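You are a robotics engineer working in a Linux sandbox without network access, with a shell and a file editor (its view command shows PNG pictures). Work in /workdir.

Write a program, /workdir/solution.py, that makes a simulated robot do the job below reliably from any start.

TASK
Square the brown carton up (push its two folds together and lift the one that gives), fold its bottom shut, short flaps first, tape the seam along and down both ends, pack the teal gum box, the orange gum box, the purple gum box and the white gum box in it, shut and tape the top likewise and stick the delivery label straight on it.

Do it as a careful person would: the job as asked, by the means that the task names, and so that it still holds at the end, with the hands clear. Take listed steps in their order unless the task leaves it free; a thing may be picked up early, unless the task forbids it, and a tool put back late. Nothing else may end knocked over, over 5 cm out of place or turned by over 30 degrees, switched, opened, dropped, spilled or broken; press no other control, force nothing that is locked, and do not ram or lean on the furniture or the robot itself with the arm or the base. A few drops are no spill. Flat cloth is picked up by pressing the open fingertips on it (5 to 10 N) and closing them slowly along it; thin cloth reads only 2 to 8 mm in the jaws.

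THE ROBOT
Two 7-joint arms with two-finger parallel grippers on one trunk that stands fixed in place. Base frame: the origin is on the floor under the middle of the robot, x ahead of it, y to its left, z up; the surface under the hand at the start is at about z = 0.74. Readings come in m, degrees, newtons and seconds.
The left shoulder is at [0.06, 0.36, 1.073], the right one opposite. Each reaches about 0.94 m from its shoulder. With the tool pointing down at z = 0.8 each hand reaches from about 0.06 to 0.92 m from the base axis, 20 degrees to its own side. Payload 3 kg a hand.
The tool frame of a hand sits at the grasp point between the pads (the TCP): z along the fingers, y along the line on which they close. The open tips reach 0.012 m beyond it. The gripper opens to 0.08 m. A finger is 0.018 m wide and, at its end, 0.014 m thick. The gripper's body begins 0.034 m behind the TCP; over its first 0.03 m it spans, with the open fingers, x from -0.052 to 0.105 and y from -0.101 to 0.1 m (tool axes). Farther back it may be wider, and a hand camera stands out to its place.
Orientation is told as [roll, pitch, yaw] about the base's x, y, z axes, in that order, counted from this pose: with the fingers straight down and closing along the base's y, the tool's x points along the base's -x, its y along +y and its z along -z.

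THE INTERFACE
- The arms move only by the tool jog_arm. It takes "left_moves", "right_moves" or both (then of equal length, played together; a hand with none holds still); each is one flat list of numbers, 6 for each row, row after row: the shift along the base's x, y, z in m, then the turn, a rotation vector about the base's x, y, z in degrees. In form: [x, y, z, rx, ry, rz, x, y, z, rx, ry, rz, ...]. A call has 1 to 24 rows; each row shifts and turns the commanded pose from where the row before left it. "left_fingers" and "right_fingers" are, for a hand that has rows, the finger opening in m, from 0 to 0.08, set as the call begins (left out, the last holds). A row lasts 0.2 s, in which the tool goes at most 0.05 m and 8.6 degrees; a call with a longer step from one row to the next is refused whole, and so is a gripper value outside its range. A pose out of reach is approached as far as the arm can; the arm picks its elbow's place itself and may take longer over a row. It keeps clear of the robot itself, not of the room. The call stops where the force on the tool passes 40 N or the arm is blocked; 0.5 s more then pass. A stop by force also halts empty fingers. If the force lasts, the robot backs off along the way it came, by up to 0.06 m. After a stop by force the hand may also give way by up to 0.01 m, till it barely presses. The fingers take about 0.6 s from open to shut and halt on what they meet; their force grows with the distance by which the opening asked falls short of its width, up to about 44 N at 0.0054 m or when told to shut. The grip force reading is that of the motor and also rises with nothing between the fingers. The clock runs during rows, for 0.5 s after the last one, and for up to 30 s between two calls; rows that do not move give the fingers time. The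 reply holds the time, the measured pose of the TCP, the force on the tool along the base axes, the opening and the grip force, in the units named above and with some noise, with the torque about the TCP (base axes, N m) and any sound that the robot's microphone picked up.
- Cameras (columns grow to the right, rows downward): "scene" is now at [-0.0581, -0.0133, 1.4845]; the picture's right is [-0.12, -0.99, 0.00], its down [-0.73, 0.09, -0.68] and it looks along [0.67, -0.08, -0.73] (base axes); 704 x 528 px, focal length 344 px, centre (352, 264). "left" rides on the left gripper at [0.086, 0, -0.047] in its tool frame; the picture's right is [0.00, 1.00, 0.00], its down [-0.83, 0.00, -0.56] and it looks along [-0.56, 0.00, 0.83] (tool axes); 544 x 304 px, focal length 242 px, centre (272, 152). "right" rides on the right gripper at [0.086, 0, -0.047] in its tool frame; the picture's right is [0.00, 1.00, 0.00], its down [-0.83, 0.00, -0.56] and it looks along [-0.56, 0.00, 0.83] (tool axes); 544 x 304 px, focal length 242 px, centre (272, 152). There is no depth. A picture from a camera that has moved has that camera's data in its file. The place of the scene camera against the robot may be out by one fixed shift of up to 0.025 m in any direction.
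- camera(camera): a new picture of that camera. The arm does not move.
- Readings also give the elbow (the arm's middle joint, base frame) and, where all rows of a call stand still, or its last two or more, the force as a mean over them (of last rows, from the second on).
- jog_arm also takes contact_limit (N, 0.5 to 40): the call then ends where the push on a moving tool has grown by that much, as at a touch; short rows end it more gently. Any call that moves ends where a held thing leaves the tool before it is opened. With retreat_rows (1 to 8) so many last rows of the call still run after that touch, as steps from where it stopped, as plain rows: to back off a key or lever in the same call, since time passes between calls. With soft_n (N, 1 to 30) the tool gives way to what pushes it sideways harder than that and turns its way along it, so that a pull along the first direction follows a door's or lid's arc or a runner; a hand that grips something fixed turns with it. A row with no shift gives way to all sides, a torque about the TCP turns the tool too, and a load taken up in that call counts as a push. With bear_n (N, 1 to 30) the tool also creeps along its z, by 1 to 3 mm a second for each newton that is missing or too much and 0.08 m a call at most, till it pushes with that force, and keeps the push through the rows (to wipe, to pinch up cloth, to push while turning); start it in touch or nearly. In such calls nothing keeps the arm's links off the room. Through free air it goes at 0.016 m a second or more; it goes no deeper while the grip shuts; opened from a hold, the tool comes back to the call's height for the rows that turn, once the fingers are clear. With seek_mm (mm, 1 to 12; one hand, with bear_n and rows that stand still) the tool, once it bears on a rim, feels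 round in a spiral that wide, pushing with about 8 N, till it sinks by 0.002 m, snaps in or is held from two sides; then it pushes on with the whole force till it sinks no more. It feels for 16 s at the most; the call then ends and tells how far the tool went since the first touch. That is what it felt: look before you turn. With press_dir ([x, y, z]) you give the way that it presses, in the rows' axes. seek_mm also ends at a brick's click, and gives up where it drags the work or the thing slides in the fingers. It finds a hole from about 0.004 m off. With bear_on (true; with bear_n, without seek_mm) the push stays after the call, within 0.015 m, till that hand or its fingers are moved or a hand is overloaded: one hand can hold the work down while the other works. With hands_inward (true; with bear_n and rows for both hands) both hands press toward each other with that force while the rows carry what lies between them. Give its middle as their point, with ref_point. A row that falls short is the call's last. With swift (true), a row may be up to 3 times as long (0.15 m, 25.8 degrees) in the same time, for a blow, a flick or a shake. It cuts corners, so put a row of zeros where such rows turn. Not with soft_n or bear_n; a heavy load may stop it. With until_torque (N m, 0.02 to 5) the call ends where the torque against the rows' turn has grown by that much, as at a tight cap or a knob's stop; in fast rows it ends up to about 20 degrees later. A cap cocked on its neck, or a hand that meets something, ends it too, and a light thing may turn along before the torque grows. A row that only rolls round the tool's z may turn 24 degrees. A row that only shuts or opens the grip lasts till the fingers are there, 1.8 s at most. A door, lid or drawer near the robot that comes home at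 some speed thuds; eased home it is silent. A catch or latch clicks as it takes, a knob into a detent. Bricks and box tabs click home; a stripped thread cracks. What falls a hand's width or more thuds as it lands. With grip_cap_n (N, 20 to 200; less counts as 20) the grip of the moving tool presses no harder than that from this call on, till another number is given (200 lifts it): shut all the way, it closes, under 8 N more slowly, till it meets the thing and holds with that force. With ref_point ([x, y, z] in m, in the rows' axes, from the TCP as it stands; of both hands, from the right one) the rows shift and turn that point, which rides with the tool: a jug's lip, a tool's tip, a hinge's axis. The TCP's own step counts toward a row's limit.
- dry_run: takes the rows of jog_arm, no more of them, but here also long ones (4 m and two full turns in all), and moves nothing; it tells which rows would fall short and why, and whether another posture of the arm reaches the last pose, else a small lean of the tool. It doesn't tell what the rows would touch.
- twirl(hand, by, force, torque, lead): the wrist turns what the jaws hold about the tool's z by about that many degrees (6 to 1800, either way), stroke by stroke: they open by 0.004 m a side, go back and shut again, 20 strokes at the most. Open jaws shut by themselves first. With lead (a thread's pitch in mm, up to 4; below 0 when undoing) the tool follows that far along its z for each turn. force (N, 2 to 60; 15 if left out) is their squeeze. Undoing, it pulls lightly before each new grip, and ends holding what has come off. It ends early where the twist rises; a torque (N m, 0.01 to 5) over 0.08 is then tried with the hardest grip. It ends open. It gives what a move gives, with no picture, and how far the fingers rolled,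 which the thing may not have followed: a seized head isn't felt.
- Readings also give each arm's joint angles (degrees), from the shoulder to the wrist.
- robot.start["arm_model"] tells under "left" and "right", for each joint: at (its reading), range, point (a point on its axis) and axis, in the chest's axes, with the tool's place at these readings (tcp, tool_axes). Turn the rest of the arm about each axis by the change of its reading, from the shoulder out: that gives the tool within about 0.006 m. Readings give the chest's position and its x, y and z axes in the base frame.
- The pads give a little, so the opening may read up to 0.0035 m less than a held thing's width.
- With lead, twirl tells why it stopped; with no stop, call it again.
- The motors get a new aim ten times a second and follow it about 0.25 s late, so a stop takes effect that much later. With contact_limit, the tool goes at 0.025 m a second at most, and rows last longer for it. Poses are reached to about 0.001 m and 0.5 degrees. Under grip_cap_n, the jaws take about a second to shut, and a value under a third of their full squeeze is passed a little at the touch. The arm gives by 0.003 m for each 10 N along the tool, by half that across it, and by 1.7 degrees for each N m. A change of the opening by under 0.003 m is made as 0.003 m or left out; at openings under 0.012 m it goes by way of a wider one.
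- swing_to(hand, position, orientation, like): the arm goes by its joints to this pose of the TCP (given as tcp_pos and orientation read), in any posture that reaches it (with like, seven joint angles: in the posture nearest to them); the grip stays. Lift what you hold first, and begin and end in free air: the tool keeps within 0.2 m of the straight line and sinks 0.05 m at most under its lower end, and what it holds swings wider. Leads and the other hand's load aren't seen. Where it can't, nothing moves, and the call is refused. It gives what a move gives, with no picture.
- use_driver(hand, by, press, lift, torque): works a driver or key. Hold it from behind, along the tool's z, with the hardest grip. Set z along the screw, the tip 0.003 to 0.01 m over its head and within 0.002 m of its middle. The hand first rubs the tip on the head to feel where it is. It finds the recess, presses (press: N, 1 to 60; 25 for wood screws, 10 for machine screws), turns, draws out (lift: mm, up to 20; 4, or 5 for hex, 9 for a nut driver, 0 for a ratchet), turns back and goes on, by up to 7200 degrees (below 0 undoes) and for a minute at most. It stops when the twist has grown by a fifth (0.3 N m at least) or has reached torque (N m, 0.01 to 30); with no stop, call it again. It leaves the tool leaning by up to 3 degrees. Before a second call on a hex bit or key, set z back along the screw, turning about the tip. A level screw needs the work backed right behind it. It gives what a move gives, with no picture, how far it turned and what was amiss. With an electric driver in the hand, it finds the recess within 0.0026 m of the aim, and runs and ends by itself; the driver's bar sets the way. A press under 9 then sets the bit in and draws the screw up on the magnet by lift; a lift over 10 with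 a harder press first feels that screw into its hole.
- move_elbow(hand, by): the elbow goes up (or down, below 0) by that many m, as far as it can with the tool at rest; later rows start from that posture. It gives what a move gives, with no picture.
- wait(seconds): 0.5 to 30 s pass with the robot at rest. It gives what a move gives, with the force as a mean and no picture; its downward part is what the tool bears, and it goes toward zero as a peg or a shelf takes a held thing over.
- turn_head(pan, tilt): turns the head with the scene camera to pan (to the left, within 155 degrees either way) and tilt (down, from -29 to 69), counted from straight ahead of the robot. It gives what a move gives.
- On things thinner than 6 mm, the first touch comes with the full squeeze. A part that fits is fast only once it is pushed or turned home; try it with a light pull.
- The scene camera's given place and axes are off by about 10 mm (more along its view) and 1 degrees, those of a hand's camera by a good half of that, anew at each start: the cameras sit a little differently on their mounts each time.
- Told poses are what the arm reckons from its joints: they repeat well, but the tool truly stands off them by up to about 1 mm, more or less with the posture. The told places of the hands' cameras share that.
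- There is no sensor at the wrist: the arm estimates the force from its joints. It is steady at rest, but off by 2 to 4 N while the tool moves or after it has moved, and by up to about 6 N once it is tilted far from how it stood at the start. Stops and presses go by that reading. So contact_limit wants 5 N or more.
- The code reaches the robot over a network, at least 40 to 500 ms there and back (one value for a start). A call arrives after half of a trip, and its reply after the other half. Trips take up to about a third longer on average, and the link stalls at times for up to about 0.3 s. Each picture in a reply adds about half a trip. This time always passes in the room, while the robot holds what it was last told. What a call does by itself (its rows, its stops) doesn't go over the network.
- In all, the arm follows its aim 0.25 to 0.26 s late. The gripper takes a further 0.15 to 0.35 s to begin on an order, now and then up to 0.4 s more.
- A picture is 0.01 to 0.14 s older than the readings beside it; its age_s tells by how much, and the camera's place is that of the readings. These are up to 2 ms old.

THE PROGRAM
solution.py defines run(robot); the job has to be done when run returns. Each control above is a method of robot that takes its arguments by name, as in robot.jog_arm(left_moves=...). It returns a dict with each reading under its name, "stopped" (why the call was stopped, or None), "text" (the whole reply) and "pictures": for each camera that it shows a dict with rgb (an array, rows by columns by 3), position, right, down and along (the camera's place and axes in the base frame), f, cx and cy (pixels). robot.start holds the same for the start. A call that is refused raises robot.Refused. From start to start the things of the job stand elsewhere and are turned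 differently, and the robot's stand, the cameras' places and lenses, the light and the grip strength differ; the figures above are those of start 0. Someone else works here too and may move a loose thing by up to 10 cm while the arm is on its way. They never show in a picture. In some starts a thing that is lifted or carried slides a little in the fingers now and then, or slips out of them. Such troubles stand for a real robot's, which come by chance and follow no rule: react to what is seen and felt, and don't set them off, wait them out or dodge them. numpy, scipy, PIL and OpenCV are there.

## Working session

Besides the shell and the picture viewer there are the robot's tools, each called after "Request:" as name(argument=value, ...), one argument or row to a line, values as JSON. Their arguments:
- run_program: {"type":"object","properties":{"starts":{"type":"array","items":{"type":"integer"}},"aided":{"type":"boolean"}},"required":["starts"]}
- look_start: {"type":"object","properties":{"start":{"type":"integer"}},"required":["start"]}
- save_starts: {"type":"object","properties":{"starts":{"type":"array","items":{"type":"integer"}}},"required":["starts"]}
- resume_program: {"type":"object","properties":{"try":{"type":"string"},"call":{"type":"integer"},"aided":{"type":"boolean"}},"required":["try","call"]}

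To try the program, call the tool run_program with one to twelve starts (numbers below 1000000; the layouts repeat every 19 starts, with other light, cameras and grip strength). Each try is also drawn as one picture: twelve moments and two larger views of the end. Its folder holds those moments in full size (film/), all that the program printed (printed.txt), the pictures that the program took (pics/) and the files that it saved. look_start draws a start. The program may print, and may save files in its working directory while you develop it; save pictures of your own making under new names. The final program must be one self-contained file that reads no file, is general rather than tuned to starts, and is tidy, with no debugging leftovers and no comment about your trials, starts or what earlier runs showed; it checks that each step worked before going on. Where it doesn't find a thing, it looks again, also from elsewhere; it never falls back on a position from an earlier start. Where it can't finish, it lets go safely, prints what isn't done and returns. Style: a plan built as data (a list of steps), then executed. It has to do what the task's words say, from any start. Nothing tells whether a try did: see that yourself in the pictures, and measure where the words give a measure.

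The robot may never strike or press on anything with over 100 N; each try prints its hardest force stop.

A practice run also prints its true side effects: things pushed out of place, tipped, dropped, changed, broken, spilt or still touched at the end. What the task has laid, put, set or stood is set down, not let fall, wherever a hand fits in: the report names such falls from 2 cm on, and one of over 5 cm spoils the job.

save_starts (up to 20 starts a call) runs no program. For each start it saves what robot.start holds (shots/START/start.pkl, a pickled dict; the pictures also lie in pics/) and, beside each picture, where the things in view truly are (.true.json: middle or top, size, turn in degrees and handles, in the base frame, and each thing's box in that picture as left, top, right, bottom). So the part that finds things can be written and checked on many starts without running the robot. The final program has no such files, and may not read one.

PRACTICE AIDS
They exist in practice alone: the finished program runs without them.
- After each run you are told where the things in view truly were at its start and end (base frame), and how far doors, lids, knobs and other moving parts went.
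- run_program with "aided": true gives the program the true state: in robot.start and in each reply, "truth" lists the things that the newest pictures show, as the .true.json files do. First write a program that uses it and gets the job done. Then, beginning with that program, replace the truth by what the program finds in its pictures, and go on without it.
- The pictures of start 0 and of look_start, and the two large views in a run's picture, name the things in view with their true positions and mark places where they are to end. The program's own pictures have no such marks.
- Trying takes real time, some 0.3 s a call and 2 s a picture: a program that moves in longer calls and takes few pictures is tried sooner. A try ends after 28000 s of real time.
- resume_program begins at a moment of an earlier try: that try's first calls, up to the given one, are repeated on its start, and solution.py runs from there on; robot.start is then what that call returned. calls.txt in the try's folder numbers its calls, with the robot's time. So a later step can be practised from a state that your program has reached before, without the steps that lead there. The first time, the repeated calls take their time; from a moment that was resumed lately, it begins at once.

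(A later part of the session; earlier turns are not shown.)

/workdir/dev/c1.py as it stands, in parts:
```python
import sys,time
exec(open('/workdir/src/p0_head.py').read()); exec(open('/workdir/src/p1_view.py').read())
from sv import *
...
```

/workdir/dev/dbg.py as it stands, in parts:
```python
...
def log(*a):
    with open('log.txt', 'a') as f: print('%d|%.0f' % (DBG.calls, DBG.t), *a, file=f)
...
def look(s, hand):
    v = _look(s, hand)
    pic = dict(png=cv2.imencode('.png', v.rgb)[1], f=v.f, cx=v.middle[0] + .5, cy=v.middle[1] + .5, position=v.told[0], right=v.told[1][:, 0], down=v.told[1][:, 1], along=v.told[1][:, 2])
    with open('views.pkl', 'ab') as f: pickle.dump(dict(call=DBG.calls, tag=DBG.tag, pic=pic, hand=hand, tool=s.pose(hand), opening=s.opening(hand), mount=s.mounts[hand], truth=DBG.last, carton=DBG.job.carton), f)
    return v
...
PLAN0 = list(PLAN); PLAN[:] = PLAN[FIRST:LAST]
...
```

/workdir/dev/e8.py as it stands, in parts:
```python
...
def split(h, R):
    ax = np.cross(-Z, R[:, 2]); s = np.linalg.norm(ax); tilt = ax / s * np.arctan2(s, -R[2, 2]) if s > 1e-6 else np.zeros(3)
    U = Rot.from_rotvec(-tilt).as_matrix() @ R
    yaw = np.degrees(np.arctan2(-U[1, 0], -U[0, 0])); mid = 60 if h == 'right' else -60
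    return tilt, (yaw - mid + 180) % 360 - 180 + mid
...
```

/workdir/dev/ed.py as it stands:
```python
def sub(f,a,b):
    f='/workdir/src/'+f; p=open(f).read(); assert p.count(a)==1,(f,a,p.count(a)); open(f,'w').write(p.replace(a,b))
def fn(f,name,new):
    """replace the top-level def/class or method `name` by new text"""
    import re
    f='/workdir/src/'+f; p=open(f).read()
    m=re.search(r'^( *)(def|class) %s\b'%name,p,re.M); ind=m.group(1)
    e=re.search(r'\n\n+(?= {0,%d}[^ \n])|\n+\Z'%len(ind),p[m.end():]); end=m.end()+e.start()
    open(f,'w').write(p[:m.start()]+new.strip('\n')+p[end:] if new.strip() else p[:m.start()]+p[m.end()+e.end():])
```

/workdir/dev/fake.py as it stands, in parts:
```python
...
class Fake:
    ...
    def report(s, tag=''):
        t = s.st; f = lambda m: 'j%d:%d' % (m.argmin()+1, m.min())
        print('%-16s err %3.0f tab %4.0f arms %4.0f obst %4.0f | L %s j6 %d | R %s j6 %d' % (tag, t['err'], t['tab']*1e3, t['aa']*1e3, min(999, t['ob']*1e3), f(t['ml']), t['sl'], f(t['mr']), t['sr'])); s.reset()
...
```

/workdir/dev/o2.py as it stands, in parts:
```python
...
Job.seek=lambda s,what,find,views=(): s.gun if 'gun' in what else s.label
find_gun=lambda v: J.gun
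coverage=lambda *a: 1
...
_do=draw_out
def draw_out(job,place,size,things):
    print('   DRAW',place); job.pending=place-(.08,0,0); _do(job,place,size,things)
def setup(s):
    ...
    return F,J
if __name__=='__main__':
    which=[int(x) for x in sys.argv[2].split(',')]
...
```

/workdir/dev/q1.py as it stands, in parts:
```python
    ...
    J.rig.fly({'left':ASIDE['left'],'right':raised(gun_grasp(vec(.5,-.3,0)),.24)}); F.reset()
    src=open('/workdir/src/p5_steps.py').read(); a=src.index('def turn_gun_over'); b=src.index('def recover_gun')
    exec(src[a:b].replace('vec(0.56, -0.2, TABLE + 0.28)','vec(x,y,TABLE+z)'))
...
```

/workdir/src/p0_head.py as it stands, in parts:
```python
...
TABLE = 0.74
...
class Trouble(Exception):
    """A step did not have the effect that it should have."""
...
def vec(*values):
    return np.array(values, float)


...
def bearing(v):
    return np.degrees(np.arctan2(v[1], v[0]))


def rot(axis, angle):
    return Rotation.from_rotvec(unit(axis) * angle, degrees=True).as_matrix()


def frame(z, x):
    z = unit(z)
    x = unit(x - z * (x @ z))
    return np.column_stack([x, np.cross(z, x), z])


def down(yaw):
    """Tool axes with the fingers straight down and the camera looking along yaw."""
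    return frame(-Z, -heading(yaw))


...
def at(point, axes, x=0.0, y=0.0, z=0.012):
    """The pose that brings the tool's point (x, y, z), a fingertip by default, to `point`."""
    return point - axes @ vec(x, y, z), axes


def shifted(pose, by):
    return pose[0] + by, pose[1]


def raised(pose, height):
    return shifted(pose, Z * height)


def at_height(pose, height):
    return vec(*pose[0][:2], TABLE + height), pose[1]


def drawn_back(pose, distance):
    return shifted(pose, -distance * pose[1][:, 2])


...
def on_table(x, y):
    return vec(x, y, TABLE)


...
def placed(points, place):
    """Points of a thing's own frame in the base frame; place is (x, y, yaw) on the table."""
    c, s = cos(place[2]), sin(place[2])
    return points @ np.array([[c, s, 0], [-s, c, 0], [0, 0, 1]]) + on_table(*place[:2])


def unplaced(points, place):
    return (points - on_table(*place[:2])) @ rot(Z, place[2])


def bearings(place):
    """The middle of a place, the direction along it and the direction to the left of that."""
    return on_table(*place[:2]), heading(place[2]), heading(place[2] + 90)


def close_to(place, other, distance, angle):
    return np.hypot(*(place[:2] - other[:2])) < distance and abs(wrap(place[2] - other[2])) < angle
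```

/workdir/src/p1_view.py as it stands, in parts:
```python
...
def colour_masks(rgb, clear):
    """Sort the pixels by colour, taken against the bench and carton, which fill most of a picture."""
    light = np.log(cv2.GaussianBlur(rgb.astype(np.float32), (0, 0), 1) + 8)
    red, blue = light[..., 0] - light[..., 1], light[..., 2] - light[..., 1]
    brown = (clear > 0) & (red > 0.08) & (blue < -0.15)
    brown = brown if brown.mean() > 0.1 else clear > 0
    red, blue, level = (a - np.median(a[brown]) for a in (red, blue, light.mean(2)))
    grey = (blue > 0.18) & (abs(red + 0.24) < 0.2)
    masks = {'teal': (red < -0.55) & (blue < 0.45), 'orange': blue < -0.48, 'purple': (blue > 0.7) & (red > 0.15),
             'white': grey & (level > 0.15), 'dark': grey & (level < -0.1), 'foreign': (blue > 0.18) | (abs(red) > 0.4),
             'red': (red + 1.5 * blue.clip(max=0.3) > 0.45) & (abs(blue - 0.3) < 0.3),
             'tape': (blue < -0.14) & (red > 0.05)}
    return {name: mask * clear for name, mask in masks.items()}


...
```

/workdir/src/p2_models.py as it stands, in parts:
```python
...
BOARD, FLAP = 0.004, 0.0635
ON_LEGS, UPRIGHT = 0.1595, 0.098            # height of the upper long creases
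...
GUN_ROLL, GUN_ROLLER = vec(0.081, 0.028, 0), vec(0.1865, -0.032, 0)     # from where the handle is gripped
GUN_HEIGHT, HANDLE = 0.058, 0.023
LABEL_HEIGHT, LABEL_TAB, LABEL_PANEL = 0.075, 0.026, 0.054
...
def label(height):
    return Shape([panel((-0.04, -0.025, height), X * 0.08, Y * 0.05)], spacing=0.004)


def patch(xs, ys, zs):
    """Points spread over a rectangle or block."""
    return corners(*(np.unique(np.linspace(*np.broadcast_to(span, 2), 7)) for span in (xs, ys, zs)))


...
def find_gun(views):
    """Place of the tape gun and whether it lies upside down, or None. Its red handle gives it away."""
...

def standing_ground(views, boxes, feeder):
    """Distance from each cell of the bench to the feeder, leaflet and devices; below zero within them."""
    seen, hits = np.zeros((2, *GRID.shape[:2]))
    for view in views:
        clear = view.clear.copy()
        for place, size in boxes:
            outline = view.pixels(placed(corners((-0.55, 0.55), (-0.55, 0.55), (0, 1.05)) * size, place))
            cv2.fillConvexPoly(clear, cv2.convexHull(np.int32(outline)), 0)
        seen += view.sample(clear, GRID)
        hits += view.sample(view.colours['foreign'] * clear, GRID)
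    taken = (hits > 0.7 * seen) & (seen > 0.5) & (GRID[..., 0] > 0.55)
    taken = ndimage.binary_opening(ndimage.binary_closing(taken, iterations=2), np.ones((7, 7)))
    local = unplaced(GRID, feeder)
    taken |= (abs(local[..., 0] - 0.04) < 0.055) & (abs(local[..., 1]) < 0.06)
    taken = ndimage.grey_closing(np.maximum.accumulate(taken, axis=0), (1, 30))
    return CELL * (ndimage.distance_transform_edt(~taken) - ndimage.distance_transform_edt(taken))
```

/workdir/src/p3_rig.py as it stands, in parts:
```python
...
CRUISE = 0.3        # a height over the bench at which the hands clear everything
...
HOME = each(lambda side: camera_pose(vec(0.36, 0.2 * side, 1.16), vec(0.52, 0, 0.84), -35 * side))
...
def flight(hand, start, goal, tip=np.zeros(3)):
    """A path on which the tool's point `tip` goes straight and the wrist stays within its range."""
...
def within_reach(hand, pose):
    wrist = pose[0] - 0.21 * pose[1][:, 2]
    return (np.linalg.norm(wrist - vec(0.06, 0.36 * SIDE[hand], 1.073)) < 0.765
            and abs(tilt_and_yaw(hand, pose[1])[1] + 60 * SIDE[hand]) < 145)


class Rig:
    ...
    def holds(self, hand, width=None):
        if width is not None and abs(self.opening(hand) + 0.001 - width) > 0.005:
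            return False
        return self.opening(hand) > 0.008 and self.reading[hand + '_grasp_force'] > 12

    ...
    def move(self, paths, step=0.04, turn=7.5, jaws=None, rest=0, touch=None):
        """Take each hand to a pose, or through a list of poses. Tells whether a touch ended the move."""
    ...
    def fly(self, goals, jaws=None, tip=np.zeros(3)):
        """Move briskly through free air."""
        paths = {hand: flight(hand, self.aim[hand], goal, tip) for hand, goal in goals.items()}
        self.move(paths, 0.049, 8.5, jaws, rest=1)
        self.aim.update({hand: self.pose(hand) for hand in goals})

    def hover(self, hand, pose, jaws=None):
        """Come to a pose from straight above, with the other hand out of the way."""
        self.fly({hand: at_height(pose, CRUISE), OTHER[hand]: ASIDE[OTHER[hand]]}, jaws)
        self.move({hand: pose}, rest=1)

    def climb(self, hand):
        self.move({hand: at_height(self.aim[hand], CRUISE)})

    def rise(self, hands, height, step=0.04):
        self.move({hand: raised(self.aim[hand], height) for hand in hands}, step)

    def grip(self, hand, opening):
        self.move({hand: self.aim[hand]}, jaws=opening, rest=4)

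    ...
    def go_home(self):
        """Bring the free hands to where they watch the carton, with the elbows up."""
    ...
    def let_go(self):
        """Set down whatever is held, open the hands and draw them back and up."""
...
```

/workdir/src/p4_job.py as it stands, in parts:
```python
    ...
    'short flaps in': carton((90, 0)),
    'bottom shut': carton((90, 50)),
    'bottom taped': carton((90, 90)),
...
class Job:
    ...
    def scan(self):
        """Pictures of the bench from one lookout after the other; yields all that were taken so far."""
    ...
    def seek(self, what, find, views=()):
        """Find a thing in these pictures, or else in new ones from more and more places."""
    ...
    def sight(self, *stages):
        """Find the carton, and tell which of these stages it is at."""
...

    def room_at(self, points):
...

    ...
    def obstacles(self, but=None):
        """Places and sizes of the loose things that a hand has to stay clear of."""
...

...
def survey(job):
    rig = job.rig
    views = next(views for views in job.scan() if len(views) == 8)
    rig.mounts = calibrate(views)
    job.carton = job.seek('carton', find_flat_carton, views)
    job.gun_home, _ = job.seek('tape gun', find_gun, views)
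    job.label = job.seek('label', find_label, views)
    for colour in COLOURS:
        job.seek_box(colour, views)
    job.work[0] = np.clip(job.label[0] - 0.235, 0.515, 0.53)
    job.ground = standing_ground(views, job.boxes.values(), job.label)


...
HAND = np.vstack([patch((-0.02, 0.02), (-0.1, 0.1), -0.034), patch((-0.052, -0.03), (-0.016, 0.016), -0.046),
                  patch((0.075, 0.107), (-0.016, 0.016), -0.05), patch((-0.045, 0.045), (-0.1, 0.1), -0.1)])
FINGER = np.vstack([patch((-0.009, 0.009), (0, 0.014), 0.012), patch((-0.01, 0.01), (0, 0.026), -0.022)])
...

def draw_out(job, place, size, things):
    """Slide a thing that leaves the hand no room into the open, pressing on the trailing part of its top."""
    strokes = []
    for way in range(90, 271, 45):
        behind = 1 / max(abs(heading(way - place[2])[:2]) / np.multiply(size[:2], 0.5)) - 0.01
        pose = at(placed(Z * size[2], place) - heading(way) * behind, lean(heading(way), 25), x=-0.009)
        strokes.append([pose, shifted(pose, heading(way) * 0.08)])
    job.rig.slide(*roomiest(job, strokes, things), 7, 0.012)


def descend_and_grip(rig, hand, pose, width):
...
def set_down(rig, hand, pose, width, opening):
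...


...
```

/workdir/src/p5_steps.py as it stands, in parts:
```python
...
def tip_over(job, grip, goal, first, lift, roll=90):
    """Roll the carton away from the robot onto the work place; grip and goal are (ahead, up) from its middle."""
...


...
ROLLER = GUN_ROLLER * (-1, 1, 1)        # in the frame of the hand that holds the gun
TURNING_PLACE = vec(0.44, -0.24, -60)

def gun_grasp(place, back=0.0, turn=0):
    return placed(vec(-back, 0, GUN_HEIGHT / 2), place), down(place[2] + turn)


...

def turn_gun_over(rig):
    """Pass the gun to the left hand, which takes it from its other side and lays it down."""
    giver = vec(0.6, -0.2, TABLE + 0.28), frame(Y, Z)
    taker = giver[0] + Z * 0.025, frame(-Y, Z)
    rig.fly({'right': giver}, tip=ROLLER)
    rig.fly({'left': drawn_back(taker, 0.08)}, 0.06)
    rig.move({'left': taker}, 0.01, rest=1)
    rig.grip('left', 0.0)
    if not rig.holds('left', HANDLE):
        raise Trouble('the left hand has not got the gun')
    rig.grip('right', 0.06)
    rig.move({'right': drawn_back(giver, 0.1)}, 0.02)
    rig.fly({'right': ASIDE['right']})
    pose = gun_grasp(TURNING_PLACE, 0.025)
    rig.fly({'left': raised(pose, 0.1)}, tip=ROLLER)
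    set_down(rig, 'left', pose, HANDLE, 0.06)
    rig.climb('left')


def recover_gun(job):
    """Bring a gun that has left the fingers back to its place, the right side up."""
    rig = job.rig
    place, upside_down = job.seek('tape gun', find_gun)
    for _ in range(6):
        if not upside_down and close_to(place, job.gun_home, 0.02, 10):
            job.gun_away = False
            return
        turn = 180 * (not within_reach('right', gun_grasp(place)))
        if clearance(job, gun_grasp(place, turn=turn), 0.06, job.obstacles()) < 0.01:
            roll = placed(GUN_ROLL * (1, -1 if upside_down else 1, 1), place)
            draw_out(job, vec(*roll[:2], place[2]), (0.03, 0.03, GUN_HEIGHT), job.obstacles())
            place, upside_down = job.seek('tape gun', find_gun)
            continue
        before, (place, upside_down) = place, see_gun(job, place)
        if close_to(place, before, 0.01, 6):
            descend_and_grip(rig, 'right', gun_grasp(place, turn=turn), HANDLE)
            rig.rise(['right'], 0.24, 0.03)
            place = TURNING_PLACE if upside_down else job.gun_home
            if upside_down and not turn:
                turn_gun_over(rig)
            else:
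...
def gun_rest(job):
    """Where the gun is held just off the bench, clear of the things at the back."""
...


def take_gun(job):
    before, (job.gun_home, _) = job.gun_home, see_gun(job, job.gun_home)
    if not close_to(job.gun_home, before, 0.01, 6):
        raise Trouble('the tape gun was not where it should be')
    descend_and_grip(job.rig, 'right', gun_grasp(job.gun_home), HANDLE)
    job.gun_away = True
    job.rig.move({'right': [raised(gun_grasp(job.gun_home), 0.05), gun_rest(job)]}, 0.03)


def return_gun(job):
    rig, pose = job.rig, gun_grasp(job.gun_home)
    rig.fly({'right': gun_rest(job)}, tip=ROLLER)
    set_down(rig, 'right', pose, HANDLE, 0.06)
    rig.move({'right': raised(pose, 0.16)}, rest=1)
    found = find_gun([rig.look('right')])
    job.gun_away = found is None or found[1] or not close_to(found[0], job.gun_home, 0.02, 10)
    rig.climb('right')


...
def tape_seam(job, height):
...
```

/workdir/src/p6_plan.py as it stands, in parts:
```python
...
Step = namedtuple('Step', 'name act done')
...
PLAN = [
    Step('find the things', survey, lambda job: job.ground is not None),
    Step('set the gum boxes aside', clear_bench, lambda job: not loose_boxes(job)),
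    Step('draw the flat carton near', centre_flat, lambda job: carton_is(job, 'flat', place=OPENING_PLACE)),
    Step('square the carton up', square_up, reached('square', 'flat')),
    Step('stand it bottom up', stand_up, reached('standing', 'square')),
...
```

View /workdir/v/m.png

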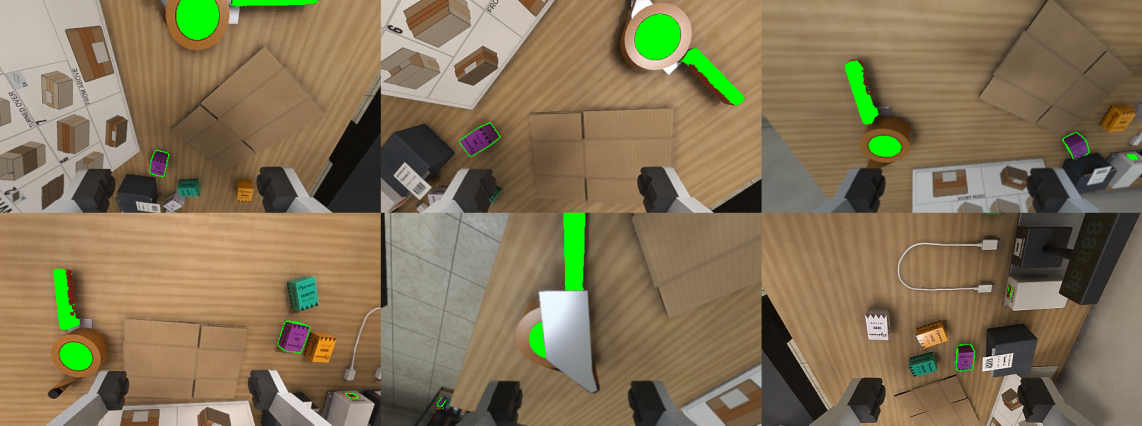

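```bash
cd /workdir/dev; cat > a.py <<'E'
from ed import *
sub('p1_view.py',"""(red + 1.5 * blue.clip(max=0.3) > 0.45) & (abs(blue - 0.3) < 0.3),
             'tape'""","""(red + 1.5 * blue.clip(0, 0.3) > 0.45) & (blue < 0.6), 'tape'""")
fn('p4_job.py','clearance','''
def room_around(job, points, things):
    """How far these points stay from the things and from all that stands at the back of the bench."""
    apart, above = job.room_at(points), points[:, 2] - TABLE - 0.08
    gaps = [np.where(apart > 0, np.maximum(apart, above), (above + 2.5 * apart) / 2)]
    for place, size in things:
        gaps.append((abs(unplaced(points, place)) - np.multiply(size, (0.5, 0.5, 1))).max(1))
    return np.min(gaps)


def clearance(job, pose, opening, things):
    finger = FINGER + Y * opening / 2
    return room_around(job, np.vstack([HAND, finger, finger * (1, -1, 1)]) @ pose[1].T + pose[0], things)
''')
sub('p4_job.py','''def draw_out(job, place, size, things):''','''def draw_out(job, place, size, things, ways=range(90, 271, 45)):''')
sub('p4_job.py','''    for way in range(90, 271, 45):
        behind''','''    for way in ways:
        behind''')
sub('p4_job.py','''    job.ground = standing_ground(views, job.boxes.values(), job.label)''','''    gun = vec(*placed(GUN_MIDDLE, job.gun_home)[:2], job.gun_home[2]), GUN_SIZE
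    job.ground = standing_ground(views, [gun, *job.boxes.values()], job.label)''')
sub('p2_models.py','''GUN_HEIGHT, HANDLE = 0.058, 0.023''','''GUN_MIDDLE, GUN_SIZE = vec(0.045, 0.019, 0), (0.307, 0.125, 0.058)
HANDLE = 0.023''')
sub('p2_models.py','''def standing_ground(views, boxes, feeder):''','''def standing_ground(views, loose_things, feeder):''')
sub('p2_models.py','''        for place, size in boxes:''','''        for place, size in loose_things:''')
sub('p5_steps.py','TURNING_PLACE = vec(0.44, -0.24, -60)','TURNING_PLACE = vec(0.51, -0.25, -60)')
sub('p5_steps.py','vec(-back, 0, GUN_HEIGHT / 2)','vec(-back, 0, GUN_SIZE[2] / 2)')
fn('p5_steps.py','see_gun','''
def gun_from_above(job, place, upside_down=False, turn=0):
    """The exact place of the gun, or None if it does not lie about there and that way up."""
    job.rig.hover('right', raised(gun_grasp(place, -0.12 if turn else 0, turn), 0.22), 0.06)
    match, place, _ = fit_gun([job.rig.look('right')], place, upside_down, 0.02)
    return place if match > 0.6 else None
''')
fn('p5_steps.py','turn_gun_over','''
def turn_gun_over(rig):
    """Pass the gun to the left hand, which takes it from its other side and lays it down."""
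    giver = vec(0.55, -0.3, TABLE + 0.32), frame(Y, Z)
    taker = giver[0] - Z * 0.025, frame(-Y, Z)
    rig.rise(['right'], 0.2)
    rig.fly({'right': giver})
    rig.fly({'left': drawn_back(taker, 0.08)}, 0.06)
    rig.move({'left': taker}, 0.01, rest=1)
    rig.grip('left', 0.0)
    if not rig.holds('left', HANDLE):
        raise Trouble('the left hand has not got the gun')
    rig.grip('right', 0.06)
    rig.move({'right': drawn_back(giver, 0.1)}, 0.02)
    rig.fly({'right': (vec(0.4, -0.62, 1.12), down(0))})
    rig.fly({'left': raised(gun_grasp(TURNING_PLACE), 0.2)})
    set_down(rig, 'left', gun_grasp(TURNING_PLACE), HANDLE, 0.06)
    rig.climb('left')


def carry_gun(job, place, pose, goal):
    """Carry the gun low if its way is clear, and else over everything."""
    outline = (placed(patch((-0.11, 0.2), (-0.08, 0.08), 0), place) - pose[0]) @ pose[1]
    low_way = flight('right', raised(pose, 0.05), raised(goal, 0.05))[:-1]
    room = min(room_around(job, outline @ axes.T + point, job.obstacles()) for point, axes in low_way)
    height = 0.05 if room > 0 else 0.27
    job.rig.move({'right': raised(pose, height)}, 0.03)
    job.rig.fly({'right': raised(goal, height)})
    set_down(job.rig, 'right', goal, HANDLE, 0.06)
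    job.rig.climb('right')


def shift_gun(job, place, upside_down):
    """Bring the gun a step nearer to lying in its place, the right side up."""
    goal, back = (TURNING_PLACE, 0.025) if upside_down else (job.gun_home, 0)
    turns = [turn for turn in (0, 180)
             if all(within_reach('right', gun_grasp(spot, back, turn)) for spot in (place, goal))
             and clearance(job, gun_grasp(place, back, turn), 0.06, job.obstacles()) > 0.006]
    if not turns:
        roll = placed(GUN_ROLL * (1, -1 if upside_down else 1, 1), place)
        way = bearing(on_table(0.5, -0.35) - roll)
        draw_out(job, vec(*roll[:2], 0), (0.03, 0.03, GUN_SIZE[2]), job.obstacles(), (way - 30, way, way + 30))
        return
    place = gun_from_above(job, place, upside_down, turns[0])
    if place is not None:
        pose = raised(gun_grasp(place, back, turns[0]), -0.004 * upside_down)
        descend_and_grip(job.rig, 'right', pose, HANDLE)
        if upside_down and not turns[0]:
            turn_gun_over(job.rig)
        else:
            carry_gun(job, place, pose, gun_grasp(goal, back, turns[0]))
''')
fn('p5_steps.py','recover_gun','''
def recover_gun(job):
    for _ in range(6):
        place, upside_down = job.seek('tape gun', find_gun)
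        job.gun_away = upside_down or not close_to(place, job.gun_home, 0.02, 10)
        if not job.gun_away:
            return
        shift_gun(job, place, upside_down)
    raise Trouble('the tape gun is not back in its place')
''')
fn('p5_steps.py','take_gun','''
def take_gun(job):
    place = gun_from_above(job, job.gun_home)
    if place is None:
        job.gun_home, job.gun_away = job.seek('tape gun', find_gun)
        raise Trouble('the tape gun was not where it should be')
    descend_and_grip(job.rig, 'right', gun_grasp(place), HANDLE)
    job.gun_away = True
    job.rig.move({'right': [raised(gun_grasp(place), 0.05), gun_rest(job)]}, 0.03)
''')
fn('p5_steps.py','return_gun','''
def return_gun(job):
    job.rig.fly({'right': gun_rest(job)}, tip=ROLLER)
    set_down(job.rig, 'right', gun_grasp(job.gun_home), HANDLE, 0.06)
    job.rig.climb('right')
    job.gun_away = gun_from_above(job, job.gun_home) is None
''')
sub('p5_steps.py','''    job.rig.hover('right', raised(gun_grasp(place, -0.12 if turn else 0, turn), 0.22), 0.06)''','''    job.rig.fly({'right': at_height(gun_grasp(place, -0.12 if turn else 0, turn), CRUISE), 'left': HOME['left']}, 0.06)''')
E
python3 a.py; grep -n "GUN_HEIGHT" ../src/*; cat > x5.py <<'E'
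def droptest(job):
    rig = job.rig; job.tested = True
    rng = np.random.default_rng(int(abs(job.label[0]) * 1e6) % 100000); height = ON_LEGS if job.stage == 'bottom shut' else UPRIGHT
    for k in range(NDROPS):
        try:
            take_gun(job)
            middle, along, across = bearings(job.carton); top = middle + Z * (height + BOARD / 2)
            gun = lambda s, z, tilt: at(top - along * s + Z * z, frame(across, rot(across, -tilt) @ Z), *ROLLER)
            goal = shifted(gun(-0.1, -0.02, -4), -across * 0.24)
            path = flight('right', rig.aim['right'], goal, ROLLER) + [shifted(gun(-0.135, -0.048, -4), -across * 0.12)]
            n = int(rng.integers(2, 7)); log('DROP', k, n)
            rig.move({'right': path[:n]}, 0.049, 8.5)
            rig.move({'right': path[n]}, 0.049, 8.5, jaws=0.08, rest=3)
        except Trouble as e: log('TROUBLE', e)
        rig.let_go()
        for attempt in range(3):
            try:
                job.sight(job.stage)
                if attempt == 0:
                    for v in job.scan(): pass
                    log('DROP lies', find_gun(v), 'carton', np.round(job.carton * (1e3, 1e3, 1)))
                recover_gun(job); job.sight(job.stage)
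                if not close_to(job.carton, job.work, 0.025, 7):
                    log('DROP recentre'); tip_over(job, (0, height - 0.04), (0, height - 0.04), 0, 0, roll=0); job.sight(job.stage)
                log('DROP recovered'); break
            except (Trouble, rig.robot.Refused) as e:
                log('TROUBLE', e); rig.let_go()
        else: return
NDROPS = 4
PLAN.append(Step('drop test', droptest, lambda job: hasattr(job, 'tested'))); PLAN0.append(PLAN[-1])
PLAN.append(PLAN0[8]); PLAN.append(PLAN0[9])
E
cat > a.py <<'E'
exec(open('o2.py').read().split("if __name__")[0])
fit_gun=lambda v,p,u,r:(1,p,u)
for s in (12,3,9):
    F,J=setup(s); J.carton=J.work; J.stage='bottom shut'; J.boxes={}; J.rig.go_home()
    for place,u in (((.81,-.15,155),0),((.55,-.3,60),1),((.6,-.3,-150),1),((.5,-.25,-100),0),((.66,-.2,10),0)):
        _do2=draw_out
        shift_gun(J,vec(*place),bool(u)); J.rig.go_home(); F.report(str(place))
    tape_seam(J,ON_LEGS); F.report('tape')
E
sed -i 's/^def draw_out(job,place,size,things):/def draw_out(job,place,size,things,*w):/; s/_do(job,place,size,things)/_do(job,place,size,things,*w)/; s/^find_gun=lambda v: J.gun/find_gun=lambda v: J.gun; fit_gun=lambda v,p,u,r:(1,p,u)/' o2.py; python3 a.py 2>&1 | grep -v Warn
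```

```text
   DRAW [ 0.72475576 -0.14114454  0.        ]
(0.81, -0.15, 155) err   0 tab   65 arms  115 obst   87 | L j4:28 j6 61 | R j6:35 j6 2
(0.55, -0.3, 60) err   0 tab   59 arms   68 obst  178 | L j2:36 j6 33 | R j4:29 j6 15
(0.6, -0.3, -150) err   0 tab   59 arms  115 obst  131 | L j4:37 j6 66 | R j4:28 j6 13
(0.5, -0.25, -100) err   0 tab   63 arms  115 obst  171 | L j4:37 j6 66 | R j7:17 j6 13
(0.66, -0.2, 10) err   0 tab   63 arms  115 obst  106 | L j4:37 j6 66 | R j4:37 j6 25
tape             err   0 tab   63 arms   44 obst   84 | L j4:20 j6 28 | R j4:6 j6 22
   DRAW [ 0.72475576 -0.14114454  0.        ]
(0.81, -0.15, 155) err   0 tab   65 arms  115 obst   87 | L j4:28 j6 61 | R j6:35 j6 2
(0.55, -0.3, 60) err   0 tab   59 arms   68 obst  117 | L j2:36 j6 33 | R j4:29 j6 15
(0.6, -0.3, -150) err   0 tab   59 arms  115 obst  114 | L j4:37 j6 66 | R j4:28 j6 13
(0.5, -0.25, -100) err   0 tab   63 arms  115 obst  133 | L j4:37 j6 66 | R j7:0 j6 13
(0.66, -0.2, 10) err   0 tab   63 arms  115 obst  114 | L j4:37 j6 66 | R j4:37 j6 20
tape             err   0 tab   63 arms   44 obst  102 | L j4:19 j6 28 | R j4:6 j6 19
   DRAW [ 0.72475576 -0.14114454  0.        ]
(0.81, -0.15, 155) err   0 tab   65 arms  115 obst   87 | L j4:28 j6 61 | R j4:37 j6 28
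(0.55, -0.3, 60) err   0 tab   59 arms   68 obst  250 | L j2:36 j6 33 | R j4:29 j6 15
(0.6, -0.3, -150) err   0 tab   59 arms  115 obst  194 | L j4:37 j6 66 | R j4:28 j6 13
(0.5, -0.25, -100) err   0 tab   63 arms  115 obst  223 | L j4:37 j6 66 | R j4:24 j6 13
(0.66, -0.2, 10) err   0 tab   63 arms  115 obst  176 | L j4:37 j6 66 | R j4:37 j6 25
tape             err   0 tab   63 arms   44 obst  199 | L j4:20 j6 28 | R j4:6 j6 22
```

```bash
cd /workdir; wc -l src/*.py; ls dev runs | head -120
```

```text
  125 src/p0_head.py
  214 src/p1_view.py
  169 src/p2_models.py
  194 src/p3_rig.py
  335 src/p4_job.py
  470 src/p5_steps.py
   59 src/p6_plan.py
 1566 total
dev:
L
S
a.py
base.py
build.py
c1.py
c2.py
c3.py
c4.py
c5.py
c6.py
c7.py
c8.py
c9.py
cal.pkl
dbg.py
e1.py
e10.py
e11.py
e12.py
e2.py
e3.py
e4.py
e5.py
e6.py
e7.py
e8.py
e9.py
ed.py
fake.py
g1.py
g2.py
g3.py
g4.py
g5.py
geo.py
kin.py
lay.py
mont.py
o1.py
o2.py
o2.py.tmp
o3.py
o4.py
off.py
q1.py
q2.py
r10.py
r11.py
r12.py
r13.py
r14.py
r15.py
r16.py
r17.py
r18.py
r19.py
r20.py
r21.py
r22.py
r23.py
r24.py
r25.py
r26.py
r27.py
r28.py
r29.py
r8.py
r9.py
s1.py
s2.py
s3.py
s4.py
s5.py
s6.py
sv.py
t1.py
t2.py
t3.py
t4.py
t5.py
t6.py
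t7.py
t8.py
vv.py
x1.py
x3.py
x4.py
x5.py

runs:
002_start0
003_start12
004_start14
005_start7
006_start12
007_start12
008_start12
009_start12
010_start12
011_start12
012_start12
013_start12
014_start12
015_start12
016_start12
017_start12
018_start12
019_start12
020_start12
021_start12
022_start12
023_start12
024_start12
025_start12
026_start12
027_start12
028_start12
029_start12
```

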